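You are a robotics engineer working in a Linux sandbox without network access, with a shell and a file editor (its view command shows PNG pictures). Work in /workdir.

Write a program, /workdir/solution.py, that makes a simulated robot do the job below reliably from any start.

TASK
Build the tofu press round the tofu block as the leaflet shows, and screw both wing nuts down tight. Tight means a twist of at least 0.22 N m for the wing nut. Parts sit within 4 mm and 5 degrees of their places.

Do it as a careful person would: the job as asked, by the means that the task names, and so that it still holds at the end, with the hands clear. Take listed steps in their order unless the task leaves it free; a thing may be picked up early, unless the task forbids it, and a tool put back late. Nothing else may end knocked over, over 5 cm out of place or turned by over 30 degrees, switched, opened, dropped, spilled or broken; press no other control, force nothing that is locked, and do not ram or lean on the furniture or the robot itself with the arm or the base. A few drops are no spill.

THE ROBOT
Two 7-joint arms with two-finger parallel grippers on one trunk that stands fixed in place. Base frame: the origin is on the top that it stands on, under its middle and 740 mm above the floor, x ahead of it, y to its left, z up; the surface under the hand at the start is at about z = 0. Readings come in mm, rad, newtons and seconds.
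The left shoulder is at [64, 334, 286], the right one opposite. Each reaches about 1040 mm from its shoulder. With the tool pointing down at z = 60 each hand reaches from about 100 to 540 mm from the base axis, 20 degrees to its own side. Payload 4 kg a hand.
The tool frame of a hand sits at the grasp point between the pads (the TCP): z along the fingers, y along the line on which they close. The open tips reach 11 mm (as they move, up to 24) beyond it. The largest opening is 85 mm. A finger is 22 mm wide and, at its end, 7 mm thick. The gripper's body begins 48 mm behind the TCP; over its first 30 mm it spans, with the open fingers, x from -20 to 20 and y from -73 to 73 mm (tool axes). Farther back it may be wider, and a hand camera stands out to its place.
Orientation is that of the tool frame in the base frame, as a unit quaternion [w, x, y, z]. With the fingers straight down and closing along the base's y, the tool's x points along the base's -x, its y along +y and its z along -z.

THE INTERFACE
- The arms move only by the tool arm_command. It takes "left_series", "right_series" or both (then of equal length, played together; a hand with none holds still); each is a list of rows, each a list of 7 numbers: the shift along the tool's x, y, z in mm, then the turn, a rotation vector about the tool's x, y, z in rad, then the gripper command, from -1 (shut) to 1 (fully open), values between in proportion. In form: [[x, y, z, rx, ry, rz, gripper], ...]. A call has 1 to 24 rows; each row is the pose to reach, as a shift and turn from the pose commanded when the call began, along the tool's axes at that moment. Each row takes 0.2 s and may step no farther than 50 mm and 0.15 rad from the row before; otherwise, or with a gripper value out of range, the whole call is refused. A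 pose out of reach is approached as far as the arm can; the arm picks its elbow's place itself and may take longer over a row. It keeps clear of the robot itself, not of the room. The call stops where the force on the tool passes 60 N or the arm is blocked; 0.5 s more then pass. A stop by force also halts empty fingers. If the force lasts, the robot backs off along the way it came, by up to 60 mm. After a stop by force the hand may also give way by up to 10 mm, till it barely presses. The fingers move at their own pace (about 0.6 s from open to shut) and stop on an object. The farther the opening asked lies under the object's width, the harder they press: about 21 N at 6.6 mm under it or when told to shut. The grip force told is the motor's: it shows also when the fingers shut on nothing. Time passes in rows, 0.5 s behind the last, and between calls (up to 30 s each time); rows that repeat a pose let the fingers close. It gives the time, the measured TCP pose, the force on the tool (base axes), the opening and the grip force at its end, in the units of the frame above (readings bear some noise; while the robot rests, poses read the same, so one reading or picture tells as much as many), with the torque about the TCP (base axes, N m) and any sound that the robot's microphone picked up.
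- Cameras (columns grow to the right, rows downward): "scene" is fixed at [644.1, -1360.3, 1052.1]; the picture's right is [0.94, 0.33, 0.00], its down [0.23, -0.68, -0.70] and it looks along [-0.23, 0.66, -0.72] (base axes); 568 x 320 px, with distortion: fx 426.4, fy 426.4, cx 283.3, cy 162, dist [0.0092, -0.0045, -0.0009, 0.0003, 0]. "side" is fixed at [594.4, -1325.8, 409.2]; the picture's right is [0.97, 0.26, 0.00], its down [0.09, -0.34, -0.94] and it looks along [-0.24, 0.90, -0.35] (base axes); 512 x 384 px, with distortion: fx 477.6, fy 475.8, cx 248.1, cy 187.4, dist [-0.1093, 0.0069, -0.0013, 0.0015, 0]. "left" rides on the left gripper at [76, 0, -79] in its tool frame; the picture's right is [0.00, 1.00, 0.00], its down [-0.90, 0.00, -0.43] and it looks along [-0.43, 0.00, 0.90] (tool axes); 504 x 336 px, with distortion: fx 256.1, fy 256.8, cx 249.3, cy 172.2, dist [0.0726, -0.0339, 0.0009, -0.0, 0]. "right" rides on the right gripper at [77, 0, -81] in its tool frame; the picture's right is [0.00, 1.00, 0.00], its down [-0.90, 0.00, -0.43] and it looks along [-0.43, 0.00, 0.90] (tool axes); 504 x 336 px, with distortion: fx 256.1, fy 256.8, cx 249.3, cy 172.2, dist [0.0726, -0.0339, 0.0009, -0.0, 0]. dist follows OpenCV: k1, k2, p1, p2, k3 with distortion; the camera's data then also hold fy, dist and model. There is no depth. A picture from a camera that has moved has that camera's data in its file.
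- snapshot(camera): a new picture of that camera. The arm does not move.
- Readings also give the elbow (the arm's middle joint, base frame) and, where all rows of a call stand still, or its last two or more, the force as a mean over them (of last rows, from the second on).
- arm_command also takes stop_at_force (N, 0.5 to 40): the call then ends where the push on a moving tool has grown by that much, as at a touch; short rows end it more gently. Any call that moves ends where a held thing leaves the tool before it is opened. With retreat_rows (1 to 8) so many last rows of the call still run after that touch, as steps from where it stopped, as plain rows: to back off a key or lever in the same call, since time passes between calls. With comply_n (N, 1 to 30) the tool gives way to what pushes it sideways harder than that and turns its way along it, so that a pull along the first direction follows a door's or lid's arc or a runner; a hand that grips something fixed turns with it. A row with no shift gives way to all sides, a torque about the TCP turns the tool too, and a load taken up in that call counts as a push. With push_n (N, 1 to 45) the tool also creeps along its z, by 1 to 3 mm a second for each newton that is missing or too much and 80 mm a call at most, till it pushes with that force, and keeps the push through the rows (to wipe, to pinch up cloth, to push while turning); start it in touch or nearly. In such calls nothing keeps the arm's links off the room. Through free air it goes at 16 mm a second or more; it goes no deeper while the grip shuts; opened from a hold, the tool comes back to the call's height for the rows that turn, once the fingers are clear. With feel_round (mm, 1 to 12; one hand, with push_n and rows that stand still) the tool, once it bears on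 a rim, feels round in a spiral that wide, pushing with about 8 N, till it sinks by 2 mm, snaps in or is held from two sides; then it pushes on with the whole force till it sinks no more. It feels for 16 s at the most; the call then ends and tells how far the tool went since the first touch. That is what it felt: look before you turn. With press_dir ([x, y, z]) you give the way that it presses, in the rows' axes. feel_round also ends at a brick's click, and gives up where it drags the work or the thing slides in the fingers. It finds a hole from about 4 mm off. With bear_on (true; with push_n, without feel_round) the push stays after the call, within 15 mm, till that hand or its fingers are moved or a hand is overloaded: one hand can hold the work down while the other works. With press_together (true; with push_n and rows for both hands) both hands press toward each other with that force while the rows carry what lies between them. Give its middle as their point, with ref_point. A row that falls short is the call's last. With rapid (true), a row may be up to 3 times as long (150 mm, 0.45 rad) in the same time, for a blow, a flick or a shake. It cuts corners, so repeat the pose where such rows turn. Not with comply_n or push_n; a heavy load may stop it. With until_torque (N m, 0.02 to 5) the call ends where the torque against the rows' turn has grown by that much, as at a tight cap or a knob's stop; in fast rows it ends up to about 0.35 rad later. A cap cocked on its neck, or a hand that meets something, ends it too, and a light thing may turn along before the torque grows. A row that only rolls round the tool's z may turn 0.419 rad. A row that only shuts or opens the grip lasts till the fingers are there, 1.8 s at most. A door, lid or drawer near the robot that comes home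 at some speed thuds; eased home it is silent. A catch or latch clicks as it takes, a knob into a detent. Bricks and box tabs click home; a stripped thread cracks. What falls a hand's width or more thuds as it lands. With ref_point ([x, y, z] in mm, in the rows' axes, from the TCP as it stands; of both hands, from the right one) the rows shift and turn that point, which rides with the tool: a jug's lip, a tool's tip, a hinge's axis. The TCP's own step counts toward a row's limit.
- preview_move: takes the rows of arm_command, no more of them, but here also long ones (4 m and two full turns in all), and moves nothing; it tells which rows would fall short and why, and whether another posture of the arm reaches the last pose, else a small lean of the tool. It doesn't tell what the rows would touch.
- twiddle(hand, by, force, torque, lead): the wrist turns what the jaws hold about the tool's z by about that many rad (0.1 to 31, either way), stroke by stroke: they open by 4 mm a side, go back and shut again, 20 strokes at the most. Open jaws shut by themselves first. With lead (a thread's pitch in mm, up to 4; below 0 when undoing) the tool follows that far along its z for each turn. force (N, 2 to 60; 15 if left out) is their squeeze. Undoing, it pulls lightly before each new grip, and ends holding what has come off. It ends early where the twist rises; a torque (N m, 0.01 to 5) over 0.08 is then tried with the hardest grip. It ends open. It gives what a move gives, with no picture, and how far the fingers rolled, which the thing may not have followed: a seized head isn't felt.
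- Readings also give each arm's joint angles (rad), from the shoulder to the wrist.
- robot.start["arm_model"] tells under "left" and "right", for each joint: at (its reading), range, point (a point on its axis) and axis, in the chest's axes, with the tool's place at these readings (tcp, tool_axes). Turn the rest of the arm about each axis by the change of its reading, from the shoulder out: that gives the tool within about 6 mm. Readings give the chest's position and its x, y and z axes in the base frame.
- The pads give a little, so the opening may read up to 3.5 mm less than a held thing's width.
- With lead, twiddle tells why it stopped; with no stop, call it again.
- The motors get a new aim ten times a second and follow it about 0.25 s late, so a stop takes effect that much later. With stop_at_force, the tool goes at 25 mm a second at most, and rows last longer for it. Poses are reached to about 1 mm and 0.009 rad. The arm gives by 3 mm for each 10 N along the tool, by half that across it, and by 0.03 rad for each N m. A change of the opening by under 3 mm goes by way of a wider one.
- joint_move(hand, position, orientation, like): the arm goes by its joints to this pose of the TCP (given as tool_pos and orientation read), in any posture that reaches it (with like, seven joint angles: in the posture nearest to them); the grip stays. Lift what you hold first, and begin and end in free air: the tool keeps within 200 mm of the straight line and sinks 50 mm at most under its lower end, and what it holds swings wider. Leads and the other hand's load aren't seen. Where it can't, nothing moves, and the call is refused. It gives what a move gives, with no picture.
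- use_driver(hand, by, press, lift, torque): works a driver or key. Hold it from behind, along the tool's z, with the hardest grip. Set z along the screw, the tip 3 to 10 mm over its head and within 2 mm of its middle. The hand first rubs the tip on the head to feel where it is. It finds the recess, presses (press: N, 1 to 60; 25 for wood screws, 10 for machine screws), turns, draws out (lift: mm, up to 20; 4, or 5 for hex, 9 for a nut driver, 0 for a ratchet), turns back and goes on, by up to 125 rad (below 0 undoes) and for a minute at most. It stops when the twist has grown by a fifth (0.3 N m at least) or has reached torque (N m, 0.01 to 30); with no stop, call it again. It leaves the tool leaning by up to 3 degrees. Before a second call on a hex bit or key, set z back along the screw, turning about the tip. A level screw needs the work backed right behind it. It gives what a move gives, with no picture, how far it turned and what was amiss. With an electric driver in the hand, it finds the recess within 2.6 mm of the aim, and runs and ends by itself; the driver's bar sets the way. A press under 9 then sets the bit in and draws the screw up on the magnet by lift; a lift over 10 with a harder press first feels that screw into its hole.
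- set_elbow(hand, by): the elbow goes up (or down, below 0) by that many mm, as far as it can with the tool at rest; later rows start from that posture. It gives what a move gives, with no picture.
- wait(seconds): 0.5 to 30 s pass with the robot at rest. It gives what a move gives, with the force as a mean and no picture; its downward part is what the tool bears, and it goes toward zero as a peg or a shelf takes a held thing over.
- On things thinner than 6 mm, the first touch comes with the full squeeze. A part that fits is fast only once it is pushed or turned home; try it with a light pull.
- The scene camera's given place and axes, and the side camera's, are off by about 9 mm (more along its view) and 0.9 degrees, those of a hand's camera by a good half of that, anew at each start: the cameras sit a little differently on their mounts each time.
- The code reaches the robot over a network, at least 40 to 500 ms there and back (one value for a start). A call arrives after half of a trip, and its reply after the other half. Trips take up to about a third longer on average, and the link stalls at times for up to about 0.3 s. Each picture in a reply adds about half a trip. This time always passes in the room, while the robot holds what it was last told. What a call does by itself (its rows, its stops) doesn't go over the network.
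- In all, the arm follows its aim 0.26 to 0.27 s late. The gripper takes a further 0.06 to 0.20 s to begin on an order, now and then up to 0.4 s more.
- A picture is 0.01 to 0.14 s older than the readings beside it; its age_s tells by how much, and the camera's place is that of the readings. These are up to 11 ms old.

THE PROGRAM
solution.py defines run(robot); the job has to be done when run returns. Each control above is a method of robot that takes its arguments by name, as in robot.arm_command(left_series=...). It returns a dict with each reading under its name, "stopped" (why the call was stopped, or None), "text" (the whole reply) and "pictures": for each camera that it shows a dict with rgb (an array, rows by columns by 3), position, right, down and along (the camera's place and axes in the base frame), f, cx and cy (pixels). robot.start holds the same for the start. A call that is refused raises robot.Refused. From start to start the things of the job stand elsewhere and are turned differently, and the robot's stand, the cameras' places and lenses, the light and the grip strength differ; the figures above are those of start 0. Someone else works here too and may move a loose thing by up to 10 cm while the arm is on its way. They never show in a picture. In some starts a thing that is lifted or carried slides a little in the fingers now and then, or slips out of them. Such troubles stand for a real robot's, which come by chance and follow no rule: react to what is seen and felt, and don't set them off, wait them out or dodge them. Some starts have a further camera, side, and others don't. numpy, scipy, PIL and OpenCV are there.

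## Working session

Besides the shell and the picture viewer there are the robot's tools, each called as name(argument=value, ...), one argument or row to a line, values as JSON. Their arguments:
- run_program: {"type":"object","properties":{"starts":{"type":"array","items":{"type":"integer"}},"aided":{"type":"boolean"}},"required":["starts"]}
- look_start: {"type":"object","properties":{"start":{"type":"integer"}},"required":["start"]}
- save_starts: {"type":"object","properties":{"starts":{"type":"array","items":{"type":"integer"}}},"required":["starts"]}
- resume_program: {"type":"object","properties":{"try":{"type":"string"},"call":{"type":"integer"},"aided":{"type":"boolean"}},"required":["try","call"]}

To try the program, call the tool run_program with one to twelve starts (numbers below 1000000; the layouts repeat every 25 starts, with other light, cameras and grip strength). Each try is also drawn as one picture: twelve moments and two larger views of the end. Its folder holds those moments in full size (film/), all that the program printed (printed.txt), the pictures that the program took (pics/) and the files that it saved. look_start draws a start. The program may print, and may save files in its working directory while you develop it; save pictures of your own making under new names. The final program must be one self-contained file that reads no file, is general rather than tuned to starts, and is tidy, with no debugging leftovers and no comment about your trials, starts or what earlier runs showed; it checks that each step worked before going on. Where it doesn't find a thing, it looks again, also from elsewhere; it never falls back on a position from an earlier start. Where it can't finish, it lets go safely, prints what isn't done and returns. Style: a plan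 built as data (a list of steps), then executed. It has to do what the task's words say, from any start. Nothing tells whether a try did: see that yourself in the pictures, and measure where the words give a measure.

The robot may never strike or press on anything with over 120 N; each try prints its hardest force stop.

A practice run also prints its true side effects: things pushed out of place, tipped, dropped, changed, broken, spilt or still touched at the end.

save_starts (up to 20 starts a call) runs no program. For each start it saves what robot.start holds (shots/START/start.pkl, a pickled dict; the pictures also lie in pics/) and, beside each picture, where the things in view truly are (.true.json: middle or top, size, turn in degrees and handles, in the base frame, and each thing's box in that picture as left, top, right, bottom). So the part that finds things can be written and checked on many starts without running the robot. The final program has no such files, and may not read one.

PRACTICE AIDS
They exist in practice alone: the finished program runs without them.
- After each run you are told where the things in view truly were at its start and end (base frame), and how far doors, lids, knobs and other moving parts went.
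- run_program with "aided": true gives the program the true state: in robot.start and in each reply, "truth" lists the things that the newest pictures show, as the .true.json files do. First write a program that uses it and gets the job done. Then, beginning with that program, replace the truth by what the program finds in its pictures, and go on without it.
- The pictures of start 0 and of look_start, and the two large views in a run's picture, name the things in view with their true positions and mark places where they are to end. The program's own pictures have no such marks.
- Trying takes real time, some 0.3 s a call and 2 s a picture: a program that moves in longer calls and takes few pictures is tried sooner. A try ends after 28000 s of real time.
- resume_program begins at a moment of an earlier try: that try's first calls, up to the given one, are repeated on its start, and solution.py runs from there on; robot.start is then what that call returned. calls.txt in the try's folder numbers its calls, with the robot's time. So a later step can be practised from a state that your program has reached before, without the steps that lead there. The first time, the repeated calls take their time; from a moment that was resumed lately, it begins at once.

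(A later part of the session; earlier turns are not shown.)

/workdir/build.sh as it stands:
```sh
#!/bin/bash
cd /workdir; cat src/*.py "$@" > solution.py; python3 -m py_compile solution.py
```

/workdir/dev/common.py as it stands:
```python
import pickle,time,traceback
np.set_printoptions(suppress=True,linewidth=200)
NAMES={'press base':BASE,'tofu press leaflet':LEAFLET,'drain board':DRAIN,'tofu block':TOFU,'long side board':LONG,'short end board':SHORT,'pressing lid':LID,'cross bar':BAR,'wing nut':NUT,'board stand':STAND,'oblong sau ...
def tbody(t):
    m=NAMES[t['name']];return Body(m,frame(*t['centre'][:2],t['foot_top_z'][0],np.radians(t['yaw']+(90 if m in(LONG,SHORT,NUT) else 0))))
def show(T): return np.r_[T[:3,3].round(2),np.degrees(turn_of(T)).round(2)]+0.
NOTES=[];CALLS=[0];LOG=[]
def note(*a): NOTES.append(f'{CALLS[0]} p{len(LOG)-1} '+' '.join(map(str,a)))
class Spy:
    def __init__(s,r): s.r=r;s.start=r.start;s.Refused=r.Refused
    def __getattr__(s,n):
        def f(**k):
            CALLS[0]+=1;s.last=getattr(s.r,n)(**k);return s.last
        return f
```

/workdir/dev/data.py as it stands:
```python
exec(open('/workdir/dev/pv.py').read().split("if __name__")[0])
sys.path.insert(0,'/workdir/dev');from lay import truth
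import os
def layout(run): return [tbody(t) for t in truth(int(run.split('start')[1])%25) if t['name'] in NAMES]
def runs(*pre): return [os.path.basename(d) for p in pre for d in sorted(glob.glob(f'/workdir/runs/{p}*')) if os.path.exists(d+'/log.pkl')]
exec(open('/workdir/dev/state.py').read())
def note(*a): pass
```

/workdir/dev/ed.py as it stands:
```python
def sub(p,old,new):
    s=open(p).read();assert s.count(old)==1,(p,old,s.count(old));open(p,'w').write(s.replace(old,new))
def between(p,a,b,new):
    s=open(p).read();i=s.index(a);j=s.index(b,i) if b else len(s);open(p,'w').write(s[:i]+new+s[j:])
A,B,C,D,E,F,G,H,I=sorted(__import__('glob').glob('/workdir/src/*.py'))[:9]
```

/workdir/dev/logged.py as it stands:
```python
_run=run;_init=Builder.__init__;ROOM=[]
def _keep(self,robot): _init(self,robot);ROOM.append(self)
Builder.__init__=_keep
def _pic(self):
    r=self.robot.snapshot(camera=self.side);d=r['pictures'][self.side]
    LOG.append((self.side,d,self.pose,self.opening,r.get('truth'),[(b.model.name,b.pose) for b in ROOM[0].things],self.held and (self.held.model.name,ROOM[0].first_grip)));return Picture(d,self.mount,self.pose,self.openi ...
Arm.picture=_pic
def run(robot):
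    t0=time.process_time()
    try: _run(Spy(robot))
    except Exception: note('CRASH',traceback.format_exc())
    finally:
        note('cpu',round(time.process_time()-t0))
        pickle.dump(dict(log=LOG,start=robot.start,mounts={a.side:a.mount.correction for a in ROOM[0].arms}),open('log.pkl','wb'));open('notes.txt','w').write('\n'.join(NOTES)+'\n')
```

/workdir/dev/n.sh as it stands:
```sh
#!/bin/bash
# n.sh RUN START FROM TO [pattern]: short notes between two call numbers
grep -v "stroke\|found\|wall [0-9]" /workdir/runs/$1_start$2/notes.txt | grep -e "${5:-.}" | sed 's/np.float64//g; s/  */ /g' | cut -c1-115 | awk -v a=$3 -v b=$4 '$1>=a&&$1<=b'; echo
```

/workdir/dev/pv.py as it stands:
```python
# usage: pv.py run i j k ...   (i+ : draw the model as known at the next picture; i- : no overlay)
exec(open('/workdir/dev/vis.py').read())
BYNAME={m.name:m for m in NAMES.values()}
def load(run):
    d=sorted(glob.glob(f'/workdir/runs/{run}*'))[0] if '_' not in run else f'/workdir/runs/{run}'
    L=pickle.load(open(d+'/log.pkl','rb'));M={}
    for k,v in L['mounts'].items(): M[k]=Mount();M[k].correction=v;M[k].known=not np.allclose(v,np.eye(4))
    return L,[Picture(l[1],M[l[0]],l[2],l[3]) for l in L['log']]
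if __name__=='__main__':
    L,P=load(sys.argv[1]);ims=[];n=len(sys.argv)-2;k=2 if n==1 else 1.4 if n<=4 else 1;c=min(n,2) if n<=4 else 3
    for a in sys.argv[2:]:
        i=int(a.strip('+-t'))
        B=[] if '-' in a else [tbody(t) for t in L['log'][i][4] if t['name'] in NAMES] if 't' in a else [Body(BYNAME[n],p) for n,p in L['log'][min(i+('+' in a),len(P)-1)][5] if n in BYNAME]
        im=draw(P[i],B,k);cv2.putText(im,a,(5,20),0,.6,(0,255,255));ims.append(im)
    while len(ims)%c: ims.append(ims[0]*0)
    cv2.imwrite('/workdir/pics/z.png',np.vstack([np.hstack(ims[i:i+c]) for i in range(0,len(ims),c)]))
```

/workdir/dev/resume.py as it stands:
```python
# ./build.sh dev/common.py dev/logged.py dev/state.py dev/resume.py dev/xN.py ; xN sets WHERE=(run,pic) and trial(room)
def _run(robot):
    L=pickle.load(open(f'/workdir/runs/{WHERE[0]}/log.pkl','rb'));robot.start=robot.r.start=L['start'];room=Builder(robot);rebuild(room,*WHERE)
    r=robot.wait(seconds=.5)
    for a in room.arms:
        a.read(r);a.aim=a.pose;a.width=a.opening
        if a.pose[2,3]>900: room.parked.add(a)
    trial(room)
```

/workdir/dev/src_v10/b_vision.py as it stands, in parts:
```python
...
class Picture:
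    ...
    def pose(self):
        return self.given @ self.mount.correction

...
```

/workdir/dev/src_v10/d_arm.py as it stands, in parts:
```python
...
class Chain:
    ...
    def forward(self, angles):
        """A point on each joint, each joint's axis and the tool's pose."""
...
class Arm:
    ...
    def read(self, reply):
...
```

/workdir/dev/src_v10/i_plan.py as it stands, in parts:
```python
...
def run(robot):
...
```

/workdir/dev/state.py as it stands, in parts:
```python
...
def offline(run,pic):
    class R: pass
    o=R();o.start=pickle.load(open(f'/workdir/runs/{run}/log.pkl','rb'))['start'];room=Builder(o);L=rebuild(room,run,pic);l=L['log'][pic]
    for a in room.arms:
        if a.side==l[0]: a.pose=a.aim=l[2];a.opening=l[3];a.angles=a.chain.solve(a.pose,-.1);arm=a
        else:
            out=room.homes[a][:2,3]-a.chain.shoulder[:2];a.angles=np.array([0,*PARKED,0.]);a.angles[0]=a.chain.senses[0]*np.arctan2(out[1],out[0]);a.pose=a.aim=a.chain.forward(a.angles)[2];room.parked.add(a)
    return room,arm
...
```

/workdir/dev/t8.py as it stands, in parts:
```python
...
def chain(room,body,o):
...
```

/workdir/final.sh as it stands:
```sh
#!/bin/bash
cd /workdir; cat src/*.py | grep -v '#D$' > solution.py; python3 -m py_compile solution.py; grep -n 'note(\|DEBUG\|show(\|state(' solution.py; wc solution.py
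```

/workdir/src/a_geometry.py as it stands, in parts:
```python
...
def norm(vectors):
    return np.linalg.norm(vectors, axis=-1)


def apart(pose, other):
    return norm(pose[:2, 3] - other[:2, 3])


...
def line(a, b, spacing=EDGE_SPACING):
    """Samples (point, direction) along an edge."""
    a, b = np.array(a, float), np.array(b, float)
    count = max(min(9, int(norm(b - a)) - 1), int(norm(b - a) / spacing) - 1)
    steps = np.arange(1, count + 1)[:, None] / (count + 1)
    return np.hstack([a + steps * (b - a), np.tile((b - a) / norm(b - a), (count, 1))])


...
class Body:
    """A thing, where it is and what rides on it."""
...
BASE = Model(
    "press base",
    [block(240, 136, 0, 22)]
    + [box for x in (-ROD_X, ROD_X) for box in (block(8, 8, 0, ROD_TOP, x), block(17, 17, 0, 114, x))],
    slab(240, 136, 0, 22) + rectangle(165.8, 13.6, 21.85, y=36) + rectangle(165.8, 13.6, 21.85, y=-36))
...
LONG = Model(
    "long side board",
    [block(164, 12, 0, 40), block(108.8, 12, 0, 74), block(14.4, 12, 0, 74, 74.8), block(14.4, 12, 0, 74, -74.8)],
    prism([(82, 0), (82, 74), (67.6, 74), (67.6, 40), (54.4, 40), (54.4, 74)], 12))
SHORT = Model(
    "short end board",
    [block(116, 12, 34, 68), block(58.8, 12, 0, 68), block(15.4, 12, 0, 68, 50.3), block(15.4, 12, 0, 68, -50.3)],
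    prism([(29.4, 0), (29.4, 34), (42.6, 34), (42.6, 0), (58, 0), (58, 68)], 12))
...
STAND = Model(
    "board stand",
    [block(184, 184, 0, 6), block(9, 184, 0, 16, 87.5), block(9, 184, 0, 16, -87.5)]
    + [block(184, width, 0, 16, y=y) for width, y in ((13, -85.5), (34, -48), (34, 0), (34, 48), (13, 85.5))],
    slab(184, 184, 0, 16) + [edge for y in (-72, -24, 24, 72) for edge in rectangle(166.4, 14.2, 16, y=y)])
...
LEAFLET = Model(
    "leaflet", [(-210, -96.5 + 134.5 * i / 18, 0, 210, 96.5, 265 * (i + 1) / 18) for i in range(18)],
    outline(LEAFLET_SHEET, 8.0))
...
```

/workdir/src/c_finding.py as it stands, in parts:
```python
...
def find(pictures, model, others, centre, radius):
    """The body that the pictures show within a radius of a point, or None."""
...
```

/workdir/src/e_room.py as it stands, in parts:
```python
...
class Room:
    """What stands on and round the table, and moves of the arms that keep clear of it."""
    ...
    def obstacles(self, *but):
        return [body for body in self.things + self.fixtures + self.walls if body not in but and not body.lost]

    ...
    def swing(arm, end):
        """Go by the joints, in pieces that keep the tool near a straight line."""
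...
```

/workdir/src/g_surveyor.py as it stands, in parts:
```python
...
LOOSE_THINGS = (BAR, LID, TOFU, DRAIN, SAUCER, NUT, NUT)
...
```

```bash
cd /workdir && python3 - <<'E'
exec(open('dev/ed.py').read())
between(E,'''        """Go by the joints, in pieces that keep the tool near a straight line."""''','''    @staticmethod
    def adjust''','''        """Go by the joints, in pieces that keep the tool near a straight line and that the robot accepts."""
        start = arm.angles
        path = np.array([arm.chain.forward(angles)[2][:3, 3] for angles in np.linspace(start, end, 7)])
        if norm(path - np.linspace(path[0], path[-1], 7)).max() < 90 and path[:, 2].min() > path[::6, 2].min() - 25:
            try:
                return arm.swing(end)
            except Refusal:
                note("NOTE refused", arm.side, start.round(2), end.round(2))  #D
                if np.abs(end - start).max() < 0.8:
                    raise
        Room.swing(arm, (start + end) / 2)
        Room.swing(arm, end)

''')
E
cat > dev/x8.py <<'E'
WHERE=('042_start361',22)
def trial(room):
    a=room.arms[0];a.width=60;q0=a.angles;note(q0.round(2))
    for end in (np.array([-0.34,0.86,0.,1.43,0.56,1.77,-2.66]),q0,np.array([-0.25,0.92,0.,1.28,1.02,1.44,-2.23])):
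        try: room.swing(a,end);note('ok',a.angles.round(2))
        except Trouble as t: note('TROUBLE',t,a.angles.round(2))
E
./build.sh dev/common.py dev/logged.py dev/state.py dev/resume.py dev/x8.py
```

```text
(no output)
```

resume_program(
  try="042_start361",
  call=95,
)

```text
start 361: the program ran to its end; ended at 270 s after 10 calls; force stops 0; side effects: tp lid is still touched; picture: runs/043_start361/film.png
truly, at the start (base frame, mm): drain board middle [172.0, -20.0, 8.0], turned 131.0 degrees; tofu block middle [791.0, -457.0, 18.0], turned 139.0 degrees; long side board middle [576.0, -406.0, 43.0], turned 42.0 degrees; long side board middle [612.0, -374.0, 43.0], turned 42.0 degrees; short end board middle [505.0, -471.0, 40.0], turned 42.0 degrees; short end board middle [541.0, -438.0, 40.0], turned 42.0 degrees; pressing lid middle [283.0, -433.0, 20.0], turned -49.0 degrees; cross bar middle [290.0, -111.0, 8.0], turned 37.0 degrees; wing nut middle [162.0, -311.0, 11.0], turned -72.0 degrees; wing nut middle [284.0, -318.0, 11.0], turned -149.0 degrees; board stand middle [558.0, -422.0, 8.0], turned -48.0 degrees; press base middle [403.0, -233.0, 71.0], turned -45.0 degrees; oblong saucer middle [654.0, -569.0, 5.0], turned 45.0 degrees; tofu press leaflet middle [656.0, -170.0, 133.0], turned -38.0 degrees
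truly, at the end (base frame, mm): drain board middle [404.0, -233.0, 30.0], turned 135.0 degrees; tofu block middle [403.0, -233.0, 56.0], turned 135.0 degrees; long side board middle [576.0, -406.0, 43.0], turned 42.0 degrees; long side board middle [612.0, -374.0, 43.0], turned 42.0 degrees; short end board middle [505.0, -471.0, 40.0], turned 42.0 degrees; short end board middle [541.0, -438.0, 40.0], turned 42.0 degrees; pressing lid middle [497.0, -729.0, 199.0], turned 152.0 degrees; cross bar middle [290.0, -111.0, 8.0], turned 37.0 degrees; wing nut middle [162.0, -311.0, 11.0], turned -72.0 degrees; wing nut middle [284.0, -318.0, 11.0], turned -149.0 degrees; oblong saucer middle [654.0, -569.0, 5.0], turned 45.0 degrees; board stand middle [558.0, -422.0, 8.0], turned -48.0 degrees
```

```bash
cd /workdir && cat runs/043_*/notes.txt
```

```text
1 p-1 [ 0.06  0.38 -0.01  2.01  0.39  1.32  0.44]
2 p-1 NOTE refused right [ 0.06  0.38 -0.01  2.01  0.39  1.32  0.44] [-0.34  0.86  0.    1.43  0.56  1.77 -2.66]
4 p-1 ok [-0.32  0.86  0.03  1.43  0.55  1.76 -2.64]
5 p-1 NOTE refused right [-0.32  0.86  0.03  1.43  0.55  1.76 -2.64] [ 0.06  0.38 -0.01  2.01  0.39  1.32  0.44]
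7 p-1 ok [ 0.03  0.37 -0.04  2.02  0.4   1.32  0.44]
8 p-1 NOTE refused right [ 0.03  0.37 -0.04  2.02  0.4   1.32  0.44] [-0.25  0.92  0.    1.28  1.02  1.44 -2.23]
10 p-1 ok [-0.24  0.92  0.03  1.28  1.    1.43 -2.22]
10 p-1 cpu 0
```

```bash
cd /workdir; rm -rf dev/src_v11; cp -r src dev/src_v11; ./final.sh; awk 'length>120' solution.py; dev/n.sh 042 359 80 112 | cut -c1-120; OMP_NUM_THREADS=1 timeout 500 python3 dev/fake.py 0 25 | cut -c1-150 | awk '{print $1,$2,$NF}' | tr '\n' ';'
```

```text
  2043  13072 105339 solution.py
85 p23 recognise tofu block [ 0.26 -0.47 0. 0. 0. -0.01] [(0.99, 0.98)]
85 p23 grasp right 4.9 7L 52
90 p24 near 0.89
92 p24 shut 54.2 [ 0.7 -0.4 0.2]
93 p25 near 0.64
94 p25 TROUBLE the fingers did not close properly on the tofu block
95 p25 lay the tofu on the drain board
99 p26 recognise tofu block [-0.28 0.85 0. 0. 0. 0.12] [(0.98, 0.97)]
99 p26 grasp right 4.9 7L 52
104 p27 near 0.93
106 p27 shut 53.9 [ 0.2 -1. -0.1]
107 p28 near 0.82

0 ok 14s;1 ok 14s;2 ok 12s;3 ok 14s;4 ok 9s;5 ok 10s;6 ok 12s;7 ok 1};8 ok 14s;9 ok 15s;10 ok 15s;11 ok 14s;12 ok 14s;13 ok 12s;14 ok 1};15 ok 16s;16 ok 15s;17 ok 13s;18 ok 18s;19 ok 11s;20 ok 16s;21 ok 14s;22 ok 15s;23 ok 14s;24 ok 15s;
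```

```bash
cd /workdir && cat > /tmp/b.py <<'E'
exec(open('/workdir/dev/data.py').read())
def one(run):
    L,P=load(run);N=open(f'/workdir/runs/{run}/notes.txt').read().split('\n');k=int([l for l in N if ' mount ' in l][0].split()[1][1:])
    T=[Body(BYNAME[n],p) for n,p in L['log'][k+1][5] if BYNAME[n] in(BASE,STAND,LEAFLET,LONG,SHORT)];room,_=offline(run,k+1);room.things=T;true=layout(run);o=''
    for m in LOOSE_THINGS:
        b=find([p for p,l in zip(P[:k+1],L['log']) if l[0]==L['log'][k][0]][-8:],m,room.obstacles(),room.base.pose[:3,3],650)
        if b: T.append(b)
        o+=f' {m.name[:3]}:'+('-' if not b else '%.0f'%min([apart(b.pose,t.pose) for t in true if t.model is m] or [-1]))
    return run[-3:]+o
from multiprocessing import Pool
for o in Pool(2).imap(one,runs('042','038')): print(o,flush=True)
E
OMP_NUM_THREADS=1 timeout 500 python3 /tmp/b.py
```

```text
352 cro:0 pre:0 tof:2 dra:0 sau:5 win:1 win:0
353 cro:- pre:0 tof:6 dra:0 sau:3 win:1 win:0
355 cro:1 pre:0 tof:5 dra:1 sau:5 win:1 win:1
357 cro:1 pre:1 tof:3 dra:1 sau:2 win:1 win:1
358 cro:1 pre:1 tof:1 dra:1 sau:3 win:0 win:0
359 cro:2 pre:1 tof:- dra:2 sau:3 win:1 win:2
361 cro:1 pre:1 tof:11 dra:1 sau:-1 win:0 win:1
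362 cro:0 pre:1 tof:2 dra:0 sau:2 win:0 win:1
711 cro:0 pre:1 tof:1 dra:1 sau:-1 win:1 win:1
802 cro:1 pre:1 tof:4 dra:0 sau:3 win:0 win:1
809 cro:1 pre:0 tof:2 dra:1 sau:3 win:1 win:1
810 cro:1 pre:0 tof:4 dra:1 sau:3 win:1 win:0
811 cro:1 pre:1 tof:2 dra:0 sau:-1 win:0 win:1
812 cro:0 pre:1 tof:2 dra:0 sau:3 win:1 win:0
815 cro:1 pre:1 tof:3 dra:1 sau:6 win:1 win:0
817 cro:1 pre:1 tof:4 dra:1 sau:1 win:1 win:1
818 cro:1 pre:1 tof:7 dra:1 sau:8 win:1 win:0
819 cro:1 pre:1 tof:- dra:0 sau:6 win:1 win:0
820 cro:1 pre:1 tof:- dra:1 sau:-1 win:0 win:0
824 cro:1 pre:1 tof:4 dra:0 sau:3 win:1 win:1
```

```bash
cd /workdir && OMP_NUM_THREADS=1 python3 dev/fake.py 7,14 | cut -c1-200; ./final.sh; md5sum solution.py; cp solution.py dev/final_v11.py
```

```text
7 ok r15 r7 r0 r0 r15 r15 r0 r7 r7 r0 15s {'unreachable row [ 383. -166.   99.]': 1}
14 ok r7 r7 r0 r0 r15 r15 r15 l0 r7 r0 16s {'unreachable row [ 383. -166.   99.]': 1}
  2043  13072 105339 solution.py
7971a4218db927b358a21a742610f3d5  solution.py
```

run_program(
  starts=[927,928,933,934,935,936,937,942,943,944,947,948],
)

```text
start 927: the program ran to its end; ended at 1250 s after 590 calls; force stops 0; side effects: none; picture: runs/044_start927/film.png
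truly, at the start (base frame, mm): drain board middle [280.0, 259.0, 8.0], turned -161.0 degrees; tofu block middle [350.0, -562.0, 22.0], turned -19.0 degrees; long side board middle [366.0, -351.0, 43.0], turned -4.0 degrees; long side board middle [413.0, -355.0, 43.0], turned -4.0 degrees; short end board middle [270.0, -344.0, 40.0], turned -4.0 degrees; short end board middle [318.0, -348.0, 40.0], turned -4.0 degrees; pressing lid middle [186.0, -337.0, 20.0], turned -94.0 degrees; cross bar middle [339.0, 115.0, 8.0], turned 10.0 degrees; wing nut middle [196.0, -151.0, 11.0], turned -129.0 degrees; wing nut middle [217.0, 4.0, 11.0], turned -166.0 degrees; tofu press leaflet middle [580.0, -64.0, 133.0], turned -92.0 degrees; oblong saucer middle [350.0, -562.0, 5.0], turned -16.0 degrees; press base middle [370.0, -100.0, 71.0], turned -90.0 degrees; board stand middle [342.0, -349.0, 8.0], turned -94.0 degrees
truly, at the end (base frame, mm): drain board middle [370.0, -100.0, 30.0], turned 90.0 degrees; tofu block middle [371.0, -100.0, 56.0], turned 90.0 degrees; long side board middle [407.0, -100.0, 53.0], turned 0.0 degrees; long side board middle [335.0, -101.0, 53.0], turned 0.0 degrees; short end board middle [371.0, -39.0, 56.0], turned 90.0 degrees; short end board middle [371.0, -161.0, 56.0], turned -90.0 degrees; pressing lid middle [372.0, -100.0, 94.0], turned -90.0 degrees; cross bar middle [370.0, -99.0, 122.0], turned -90.0 degrees; wing nut middle [370.0, -199.0, 140.0], turned -147.0 degrees; wing nut middle [370.0, -1.0, 140.0], turned 121.0 degrees
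lay the lid on the tofu: the left arm has no free way
lay the lid on the tofu: the left arm has no free way
The press is built and both wing nuts are tight.

start 928: the program ran to its end; ended at 1420 s after 548 calls; force stops 0; side effects: none; picture: runs/044_start928/film.png
truly, at the start (base frame, mm): drain board middle [180.0, 66.0, 8.0], turned -83.0 degrees; tofu block middle [549.0, -578.0, 22.0], turned 64.0 degrees; long side board middle [487.0, -340.0, 43.0], turned 48.0 degrees; long side board middle [519.0, -304.0, 43.0], turned 48.0 degrees; short end board middle [423.0, -411.0, 40.0], turned 48.0 degrees; short end board middle [455.0, -375.0, 40.0], turned 48.0 degrees; pressing lid middle [225.0, -473.0, 20.0], turned 113.0 degrees; cross bar middle [31.0, -179.0, 8.0], turned -162.0 degrees; wing nut middle [153.0, -300.0, 11.0], turned -137.0 degrees; wing nut middle [528.0, -194.0, 11.0], turned 18.0 degrees; tofu press leaflet middle [579.0, 3.0, 133.0], turned -46.0 degrees; press base middle [332.0, -163.0, 71.0], turned -45.0 degrees; board stand middle [471.0, -358.0, 8.0], turned -42.0 degrees; oblong saucer middle [549.0, -578.0, 5.0], turned 67.0 degrees
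truly, at the end (base frame, mm): drain board middle [333.0, -162.0, 30.0], turned 135.0 degrees; tofu block middle [332.0, -163.0, 56.0], turned 135.0 degrees; long side board middle [306.0, -188.0, 53.0], turned 45.0 degrees; long side board middle [357.0, -137.0, 53.0], turned 45.0 degrees; short end board middle [288.0, -120.0, 56.0], turned 135.0 degrees; short end board middle [374.0, -206.0, 56.0], turned -45.0 degrees; pressing lid middle [332.0, -162.0, 94.0], turned 135.0 degrees; cross bar middle [332.0, -163.0, 122.0], turned 134.0 degrees; wing nut middle [262.0, -92.0, 140.0], turned -163.0 degrees; wing nut middle [402.0, -233.0, 140.0], turned -105.0 degrees
set the drain board on the dowels: the drain board slipped out of the fingers
The press is built and both wing nuts are tight.

start 933: the program ran to its end; ended at 1111 s after 489 calls; force stops 0; side effects: none; picture: runs/044_start933/film.png
truly, at the start (base frame, mm): drain board middle [112.0, 78.0, 8.0], turned -74.0 degrees; tofu block middle [394.0, -510.0, 18.0], turned -50.0 degrees; long side board middle [560.0, -271.0, 43.0], turned 55.0 degrees; long side board middle [588.0, -231.0, 43.0], turned 55.0 degrees; short end board middle [505.0, -349.0, 40.0], turned 55.0 degrees; short end board middle [533.0, -310.0, 40.0], turned 55.0 degrees; pressing lid middle [268.0, -361.0, 20.0], turned -59.0 degrees; cross bar middle [200.0, -25.0, 8.0], turned 44.0 degrees; wing nut middle [176.0, -143.0, 11.0], turned 9.0 degrees; wing nut middle [288.0, -243.0, 11.0], turned -89.0 degrees; tofu press leaflet middle [527.0, 92.0, 133.0], turned -37.0 degrees; oblong saucer middle [619.0, -463.0, 5.0], turned 45.0 degrees; board stand middle [547.0, -290.0, 8.0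], turned -35.0 degrees; press base middle [368.0, -127.0, 71.0], turned -45.0 degrees
truly, at the end (base frame, mm): drain board middle [367.0, -127.0, 30.0], turned -46.0 degrees; tofu block middle [367.0, -126.0, 56.0], turned -46.0 degrees; long side board middle [341.0, -152.0, 53.0], turned 45.0 degrees; long side board middle [393.0, -102.0, 53.0], turned 45.0 degrees; short end board middle [324.0, -83.0, 56.0], turned 134.0 degrees; short end board middle [410.0, -170.0, 56.0], turned 135.0 degrees; pressing lid middle [367.0, -126.0, 94.0], turned -45.0 degrees; cross bar middle [366.0, -126.0, 122.0], turned -45.0 degrees; wing nut middle [297.0, -57.0, 140.0], turned -75.0 degrees; wing nut middle [436.0, -198.0, 140.0], turned 136.0 degrees
The press is built and both wing nuts are tight.

start 934: the program ran to its end; ended at 1435 s after 567 calls; force stops 0; side effects: none; picture: runs/044_start934/film.png
truly, at the start (base frame, mm): drain board middle [107.0, -94.0, 8.0], turned -120.0 degrees; tofu block middle [763.0, -616.0, 18.0], turned 67.0 degrees; long side board middle [553.0, -412.0, 43.0], turned 47.0 degrees; long side board middle [586.0, -377.0, 43.0], turned 47.0 degrees; short end board middle [487.0, -481.0, 40.0], turned 47.0 degrees; short end board middle [520.0, -446.0, 40.0], turned 47.0 degrees; pressing lid middle [325.0, -410.0, 20.0], turned 48.0 degrees; cross bar middle [248.0, -129.0, 8.0], turned 47.0 degrees; wing nut middle [295.0, -289.0, 11.0], turned 129.0 degrees; wing nut middle [203.0, -296.0, 11.0], turned 77.0 degrees; tofu press leaflet middle [587.0, -113.0, 133.0], turned -45.0 degrees; press base middle [403.0, -233.0, 71.0], turned -45.0 degrees; board stand middle [537.0, -429.0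, 8.0], turned -43.0 degrees; oblong saucer middle [654.0, -569.0, 5.0], turned 45.0 degrees
truly, at the end (base frame, mm): drain board middle [403.0, -234.0, 30.0], turned 135.0 degrees; tofu block middle [403.0, -234.0, 56.0], turned 135.0 degrees; long side board middle [377.0, -260.0, 53.0], turned 45.0 degrees; long side board middle [428.0, -209.0, 53.0], turned 45.0 degrees; short end board middle [360.0, -192.0, 56.0], turned 135.0 degrees; short end board middle [445.0, -277.0, 56.0], turned 135.0 degrees; pressing lid middle [402.0, -234.0, 94.0], turned -45.0 degrees; cross bar middle [402.0, -234.0, 122.0], turned 135.0 degrees; wing nut middle [473.0, -304.0, 140.0], turned 108.0 degrees; wing nut middle [333.0, -164.0, 140.0], turned 17.0 degrees
lay the tofu on the drain board: the tofu block does not show under the hand
The press is built and both wing nuts are tight.

start 935: the program ran to its end; ended at 1290 s after 495 calls; force stops 0; side effects: none; picture: runs/044_start935/film.png
truly, at the start (base frame, mm): drain board middle [239.0, 39.0, 8.0], turned 50.0 degrees; tofu block middle [734.0, -558.0, 22.0], turned 59.0 degrees; long side board middle [585.0, -410.0, 43.0], turned 46.0 degrees; long side board middle [618.0, -375.0, 43.0], turned 46.0 degrees; short end board middle [518.0, -479.0, 40.0], turned 46.0 degrees; short end board middle [551.0, -444.0, 40.0], turned 46.0 degrees; pressing lid middle [341.0, -489.0, 20.0], turned 121.0 degrees; cross bar middle [281.0, -111.0, 8.0], turned 48.0 degrees; wing nut middle [165.0, -224.0, 11.0], turned 81.0 degrees; wing nut middle [242.0, -347.0, 11.0], turned 63.0 degrees; tofu press leaflet middle [640.0, -110.0, 133.0], turned -44.0 degrees; board stand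 middle [568.0, -427.0, 8.0], turned -44.0 degrees; press base middle [403.0, -233.0, 71.0], turned -45.0 degrees; oblong saucer middle [734.0, -558.0, 5.0], turned 62.0 degrees
truly, at the end (base frame, mm): drain board middle [402.0, -233.0, 30.0], turned -45.0 degrees; tofu block middle [404.0, -233.0, 56.0], turned 135.0 degrees; long side board middle [376.0, -259.0, 53.0], turned 44.0 degrees; long side board middle [428.0, -208.0, 53.0], turned 44.0 degrees; short end board middle [359.0, -190.0, 56.0], turned 134.0 degrees; short end board middle [445.0, -278.0, 56.0], turned -46.0 degrees; pressing lid middle [402.0, -233.0, 94.0], turned 134.0 degrees; cross bar middle [402.0, -233.0, 122.0], turned 135.0 degrees; wing nut middle [333.0, -163.0, 140.0], turned 48.0 degrees; wing nut middle [472.0, -304.0, 140.0], turned -131.0 degrees
The press is built and both wing nuts are tight.

start 936: the program ran to its end; ended at 1380 s after 571 calls; force stops 0; side effects: none; picture: runs/044_start936/film.png
truly, at the start (base frame, mm): drain board middle [172.0, -20.0, 8.0], turned 131.0 degrees; tofu block middle [791.0, -457.0, 18.0], turned 139.0 degrees; long side board middle [576.0, -406.0, 43.0], turned 42.0 degrees; long side board middle [612.0, -374.0, 43.0], turned 42.0 degrees; short end board middle [505.0, -471.0, 40.0], turned 42.0 degrees; short end board middle [541.0, -438.0, 40.0], turned 42.0 degrees; pressing lid middle [283.0, -433.0, 20.0], turned -49.0 degrees; cross bar middle [290.0, -111.0, 8.0], turned 37.0 degrees; wing nut middle [162.0, -311.0, 11.0], turned -72.0 degrees; wing nut middle [284.0, -318.0, 11.0], turned -149.0 degrees; tofu press leaflet middle [656.0, -170.0, 133.0], turned -38.0 degrees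; press base middle [403.0, -233.0, 71.0], turned -45.0 degrees
truly, at the end (base frame, mm): drain board middle [404.0, -234.0, 30.0], turned -45.0 degrees; tofu block middle [404.0, -234.0, 56.0], turned 135.0 degrees; long side board middle [429.0, -209.0, 53.0], turned 45.0 degrees; long side board middle [378.0, -260.0, 53.0], turned 45.0 degrees; short end board middle [360.0, -191.0, 56.0], turned 135.0 degrees; short end board middle [447.0, -278.0, 56.0], turned -45.0 degrees; pressing lid middle [404.0, -234.0, 94.0], turned -45.0 degrees; cross bar middle [403.0, -233.0, 122.0], turned 135.0 degrees; wing nut middle [333.0, -164.0, 140.0], turned -101.0 degrees; wing nut middle [473.0, -304.0, 140.0], turned -161.0 degrees
set the drain board on the dowels: the drain board does not show under the hand
The press is built and both wing nuts are tight.

start 937: the program ran to its end; ended at 1267 s after 543 calls; force stops 0; side effects: none; picture: runs/044_start937/film.png
truly, at the start (base frame, mm): drain board middle [164.0, -47.0, 8.0], turned 25.0 degrees; tofu block middle [273.0, -583.0, 18.0], turned -111.0 degrees; long side board middle [559.0, -425.0, 43.0], turned 45.0 degrees; long side board middle [593.0, -391.0, 43.0], turned 45.0 degrees; short end board middle [491.0, -493.0, 40.0], turned 45.0 degrees; short end board middle [525.0, -459.0, 40.0], turned 45.0 degrees; pressing lid middle [225.0, -454.0, 20.0], turned 57.0 degrees; cross bar middle [195.0, -184.0, 8.0], turned 50.0 degrees; wing nut middle [443.0, -259.0, 11.0], turned 147.0 degrees; wing nut middle [155.0, -341.0, 11.0], turned -5.0 degrees; tofu press leaflet middle [534.0, -117.0, 133.0], turned -40.0 degrees; oblong saucer middle [583.0, -640.0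, 5.0], turned 45.0 degrees; board stand middle [542.0, -442.0, 8.0], turned -45.0 degrees; press base middle [332.0, -304.0, 71.0], turned -45.0 degrees
truly, at the end (base frame, mm): drain board middle [331.0, -304.0, 30.0], turned -46.0 degrees; tofu block middle [332.0, -305.0, 56.0], turned -46.0 degrees; long side board middle [356.0, -279.0, 53.0], turned 44.0 degrees; long side board middle [305.0, -329.0, 53.0], turned 44.0 degrees; short end board middle [373.0, -348.0, 56.0], turned -46.0 degrees; short end board middle [288.0, -261.0, 56.0], turned 134.0 degrees; pressing lid middle [330.0, -304.0, 94.0], turned 134.0 degrees; cross bar middle [331.0, -304.0, 122.0], turned 134.0 degrees; wing nut middle [400.0, -376.0, 140.0], turned 75.0 degrees; wing nut middle [262.0, -233.0, 140.0], turned -133.0 degrees
slide the cross bar over the rods: the cross bar slipped out of the fingers
The press is built and both wing nuts are tight.

start 942: the program ran to its end; ended at 1261 s after 540 calls; force stops 0; side effects: none; picture: runs/044_start942/film.png
truly, at the start (base frame, mm): drain board middle [205.0, -40.0, 8.0], turned 63.0 degrees; tofu block middle [649.0, -619.0, 22.0], turned 70.0 degrees; long side board middle [628.0, -337.0, 43.0], turned 44.0 degrees; long side board middle [662.0, -303.0, 43.0], turned 44.0 degrees; short end board middle [559.0, -403.0, 40.0], turned 44.0 degrees; short end board middle [593.0, -370.0, 40.0], turned 44.0 degrees; pressing lid middle [283.0, -376.0, 20.0], turned -111.0 degrees; cross bar middle [284.0, -117.0, 8.0], turned -129.0 degrees; wing nut middle [271.0, -254.0, 11.0], turned -37.0 degrees; wing nut middle [164.0, -310.0, 11.0], turned -156.0 degrees; tofu press leaflet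 middle [568.0, -11.0, 133.0], turned -46.0 degrees; press base middle [403.0, -233.0, 71.0], turned -45.0 degrees
truly, at the end (base frame, mm): drain board middle [403.0, -234.0, 30.0], turned 135.0 degrees; tofu block middle [403.0, -234.0, 56.0], turned 135.0 degrees; long side board middle [429.0, -208.0, 53.0], turned 45.0 degrees; long side board middle [378.0, -259.0, 53.0], turned 45.0 degrees; short end board middle [446.0, -277.0, 56.0], turned -45.0 degrees; short end board middle [360.0, -190.0, 56.0], turned 135.0 degrees; pressing lid middle [403.0, -233.0, 94.0], turned -45.0 degrees; cross bar middle [403.0, -232.0, 122.0], turned -45.0 degrees; wing nut middle [473.0, -303.0, 140.0], turned -13.0 degrees; wing nut middle [333.0, -163.0, 140.0], turned 168.0 degrees
put the first wing nut on its rod: the fingers did not close properly on the wing nut
The press is built and both wing nuts are tight.

start 943: the program ran to its end; ended at 1470 s after 549 calls; force stops 0; side effects: none; picture: runs/044_start943/film.png
truly, at the start (base frame, mm): drain board middle [96.0, -69.0, 8.0], turned -32.0 degrees; tofu block middle [664.0, -610.0, 22.0], turned -115.0 degrees; long side board middle [564.0, -403.0, 43.0], turned 48.0 degrees; long side board middle [596.0, -367.0, 43.0], turned 48.0 degrees; short end board middle [499.0, -474.0, 40.0], turned 48.0 degrees; short end board middle [531.0, -438.0, 40.0], turned 48.0 degrees; pressing lid middle [175.0, -382.0, 20.0], turned -35.0 degrees; cross bar middle [256.0, -127.0, 8.0], turned 34.0 degrees; wing nut middle [344.0, -516.0, 11.0], turned 65.0 degrees; wing nut middle [542.0, -186.0, 11.0], turned 91.0 degrees; tofu press leaflet middle [615.0, -56.0, 133.0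], turned -47.0 degrees; press base middle [403.0, -233.0, 71.0], turned -45.0 degrees; board stand middle [547.0, -421.0, 8.0], turned -42.0 degrees; oblong saucer middle [651.0, -623.0, 5.0], turned 64.0 degrees
truly, at the end (base frame, mm): drain board middle [402.0, -233.0, 30.0], turned 135.0 degrees; tofu block middle [403.0, -233.0, 56.0], turned -45.0 degrees; long side board middle [377.0, -258.0, 53.0], turned 45.0 degrees; long side board middle [428.0, -207.0, 53.0], turned 45.0 degrees; short end board middle [358.0, -190.0, 56.0], turned 135.0 degrees; short end board middle [445.0, -275.0, 56.0], turned 135.0 degrees; pressing lid middle [402.0, -233.0, 94.0], turned -45.0 degrees; cross bar middle [401.0, -233.0, 122.0], turned 135.0 degrees; wing nut middle [332.0, -163.0, 140.0], turned 107.0 degrees; wing nut middle [472.0, -303.0, 140.0], turned 18.0 degrees
slide the cross bar over the rods: the fingers did not get down beside the cross bar
The press is built and both wing nuts are tight.

start 944: the program ran to its end; ended at 1382 s after 548 calls; force stops 0; side effects: none; picture: runs/044_start944/film.png
truly, at the start (base frame, mm): drain board middle [339.0, 214.0, 8.0], turned 160.0 degrees; tofu block middle [339.0, -512.0, 18.0], turned 160.0 degrees; long side board middle [385.0, -240.0, 43.0], turned -1.0 degrees; long side board middle [433.0, -242.0, 43.0], turned -1.0 degrees; short end board middle [289.0, -238.0, 40.0], turned -1.0 degrees; short end board middle [337.0, -239.0, 40.0], turned -1.0 degrees; pressing lid middle [179.0, -137.0, 20.0], turned 34.0 degrees; cross bar middle [137.0, 141.0, 8.0], turned -167.0 degrees; wing nut middle [200.0, 250.0, 11.0], turned -114.0 degrees; wing nut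 middle [265.0, 11.0, 11.0], turned 36.0 degrees; tofu press leaflet middle [589.0, 38.0, 133.0], turned -91.0 degrees; press base middle [370.0, 0.0, 71.0], turned -90.0 degrees; board stand middle [361.0, -240.0, 8.0], turned -91.0 degrees; oblong saucer middle [310.0, -415.0, 5.0], turned 0.0 degrees
truly, at the end (base frame, mm): drain board middle [371.0, 0.0, 30.0], turned 89.0 degrees; tofu block middle [370.0, -1.0, 56.0], turned -91.0 degrees; long side board middle [406.0, -1.0, 53.0], turned -1.0 degrees; long side board middle [334.0, 1.0, 53.0], turned -1.0 degrees; short end board middle [372.0, 61.0, 56.0], turned -91.0 degrees; short end board middle [369.0, -61.0, 56.0], turned 89.0 degrees; pressing lid middle [370.0, 1.0, 94.0], turned 89.0 degrees; cross bar middle [371.0, 0.0, 122.0], turned 89.0 degrees; wing nut middle [373.0, 98.0, 140.0], turned 180.0 degrees; wing nut middle [369.0, -99.0, 140.0], turned -28.0 degrees
The press is built and both wing nuts are tight.

start 947: the program ran to its end; ended at 2094 s after 643 calls; force stops 0; side effects: none; picture: runs/044_start947/film.png
truly, at the start (base frame, mm): drain board middle [248.0, 68.0, 8.0], turned 31.0 degrees; tofu block middle [709.0, -486.0, 22.0], turned 70.0 degrees; long side board middle [545.0, -359.0, 43.0], turned 42.0 degrees; long side board middle [581.0, -327.0, 43.0], turned 42.0 degrees; short end board middle [474.0, -424.0, 40.0], turned 42.0 degrees; short end board middle [510.0, -391.0, 40.0], turned 42.0 degrees; pressing lid middle [168.0, -194.0, 20.0], turned 154.0 degrees; cross bar middle [210.0, -116.0, 8.0], turned -47.0 degrees; wing nut middle [377.0, -301.0, 11.0], turned 92.0 degrees; wing nut middle [346.0, -410.0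, 11.0], turned -153.0 degrees; board stand middle [528.0, -375.0, 8.0], turned -48.0 degrees; press base middle [403.0, -163.0, 71.0], turned -45.0 degrees; tofu press leaflet middle [621.0, 22.0, 133.0], turned -45.0 degrees; oblong saucer middle [709.0, -486.0, 5.0], turned 73.0 degrees
truly, at the end (base frame, mm): drain board middle [403.0, -163.0, 30.0], turned -45.0 degrees; tofu block middle [403.0, -163.0, 56.0], turned 135.0 degrees; long side board middle [377.0, -188.0, 53.0], turned 45.0 degrees; long side board middle [428.0, -137.0, 53.0], turned 45.0 degrees; short end board middle [360.0, -119.0, 56.0], turned -45.0 degrees; short end board middle [445.0, -206.0, 56.0], turned 135.0 degrees; pressing lid middle [402.0, -162.0, 94.0], turned 135.0 degrees; cross bar middle [402.0, -162.0, 122.0], turned -45.0 degrees; wing nut middle [472.0, -233.0, 140.0], turned 17.0 degrees; wing nut middle [312.0, -123.0, 33.0], turned -96.0 degrees
put the second wing nut on its rod: the wing nut slipped out of the fingers
put the second wing nut on its rod: the wing nut slipped out of the fingers
put the second wing nut on its rod: the wing nut had to be drawn into the open first
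put the second wing nut on its rod: the fingers did not close properly on the wing nut
put the second wing nut on its rod: the wing nut slipped out of the fingers
put the second wing nut on its rod: the wing nut is nowhere to be seen
put the second wing nut on its rod: no hand has room to take the wing nut
put the second wing nut on its rod: no hand has room to take the wing nut
put the second wing nut on its rod: no hand has room to take the wing nut
put the second wing nut on its rod: no hand has room to take the wing nut
Not done: put the second wing nut on its rod; screw the second wing nut down tight; take the hands away

start 948: the program ran to its end; ended at 1565 s after 636 calls; force stops 0; side effects: none; picture: runs/044_start948/film.png
truly, at the start (base frame, mm): drain board middle [202.0, 271.0, 8.0], turned -16.0 degrees; tofu block middle [296.0, -545.0, 18.0], turned -157.0 degrees; long side board middle [391.0, -245.0, 43.0], turned 0.0 degrees; long side board middle [439.0, -244.0, 43.0], turned 0.0 degrees; short end board middle [295.0, -245.0, 40.0], turned 0.0 degrees; short end board middle [343.0, -245.0, 40.0], turned 0.0 degrees; pressing lid middle [109.0, -86.0, 20.0], turned 62.0 degrees; cross bar middle [416.0, 244.0, 8.0], turned -173.0 degrees; wing nut middle [126.0, 25.0, 11.0], turned 0.0 degrees; wing nut middle [510.0, 48.0, 11.0], turned 103.0 degrees; tofu press leaflet middle [658.0, 8.0, 133.0], turned -91.0 degrees; board stand middle [367.0, -245.0, 8.0], turned -90.0 degrees; oblong saucer middle [310.0, -415.0, 5.0], turned 0.0 degrees; press base middle [370.0, 0.0, 71.0], turned -90.0 degrees
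truly, at the end (base frame, mm): drain board middle [370.0, 1.0, 30.0], turned -90.0 degrees; tofu block middle [370.0, 1.0, 56.0], turned -90.0 degrees; long side board middle [406.0, 1.0, 53.0], turned 0.0 degrees; long side board middle [334.0, 1.0, 53.0], turned 0.0 degrees; short end board middle [370.0, 62.0, 56.0], turned -90.0 degrees; short end board middle [369.0, -60.0, 56.0], turned 90.0 degrees; pressing lid middle [371.0, 1.0, 94.0], turned 90.0 degrees; cross bar middle [370.0, 1.0, 122.0], turned 90.0 degrees; wing nut middle [370.0, 99.0, 140.0], turned 3.0 degrees; wing nut middle [369.0, -99.0, 140.0], turned -31.0 degrees
lay the tofu on the drain board: the tofu block does not go in
lay the tofu on the drain board: the tofu block slipped out of the fingers
stand the near long board in its groove: the long side board is not where it was
put the second wing nut on its rod: the wing nut does not show under the hand
The press is built and both wing nuts are tight.
```

```bash
cd /workdir && md5sum solution.py dev/final_v11.py && wc solution.py && ls runs | tail -15 && cat runs/044_start947/printed.txt
```

```text
7971a4218db927b358a21a742610f3d5  solution.py
7971a4218db927b358a21a742610f3d5  dev/final_v11.py
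  2043  13072 105339 solution.py
042_start361
042_start362
043_start361
044_start927
044_start928
044_start933
044_start934
044_start935
044_start936
044_start937
044_start942
044_start943
044_start944
044_start947
044_start948
put the second wing nut on its rod: the wing nut slipped out of the fingers
put the second wing nut on its rod: the wing nut slipped out of the fingers
put the second wing nut on its rod: the wing nut had to be drawn into the open first
put the second wing nut on its rod: the fingers did not close properly on the wing nut
put the second wing nut on its rod: the wing nut slipped out of the fingers
put the second wing nut on its rod: the wing nut is nowhere to be seen
put the second wing nut on its rod: no hand has room to take the wing nut
put the second wing nut on its rod: no hand has room to take the wing nut
put the second wing nut on its rod: no hand has room to take the wing nut
put the second wing nut on its rod: no hand has room to take the wing nut
Not done: put the second wing nut on its rod; screw the second wing nut down tight; take the hands away
```

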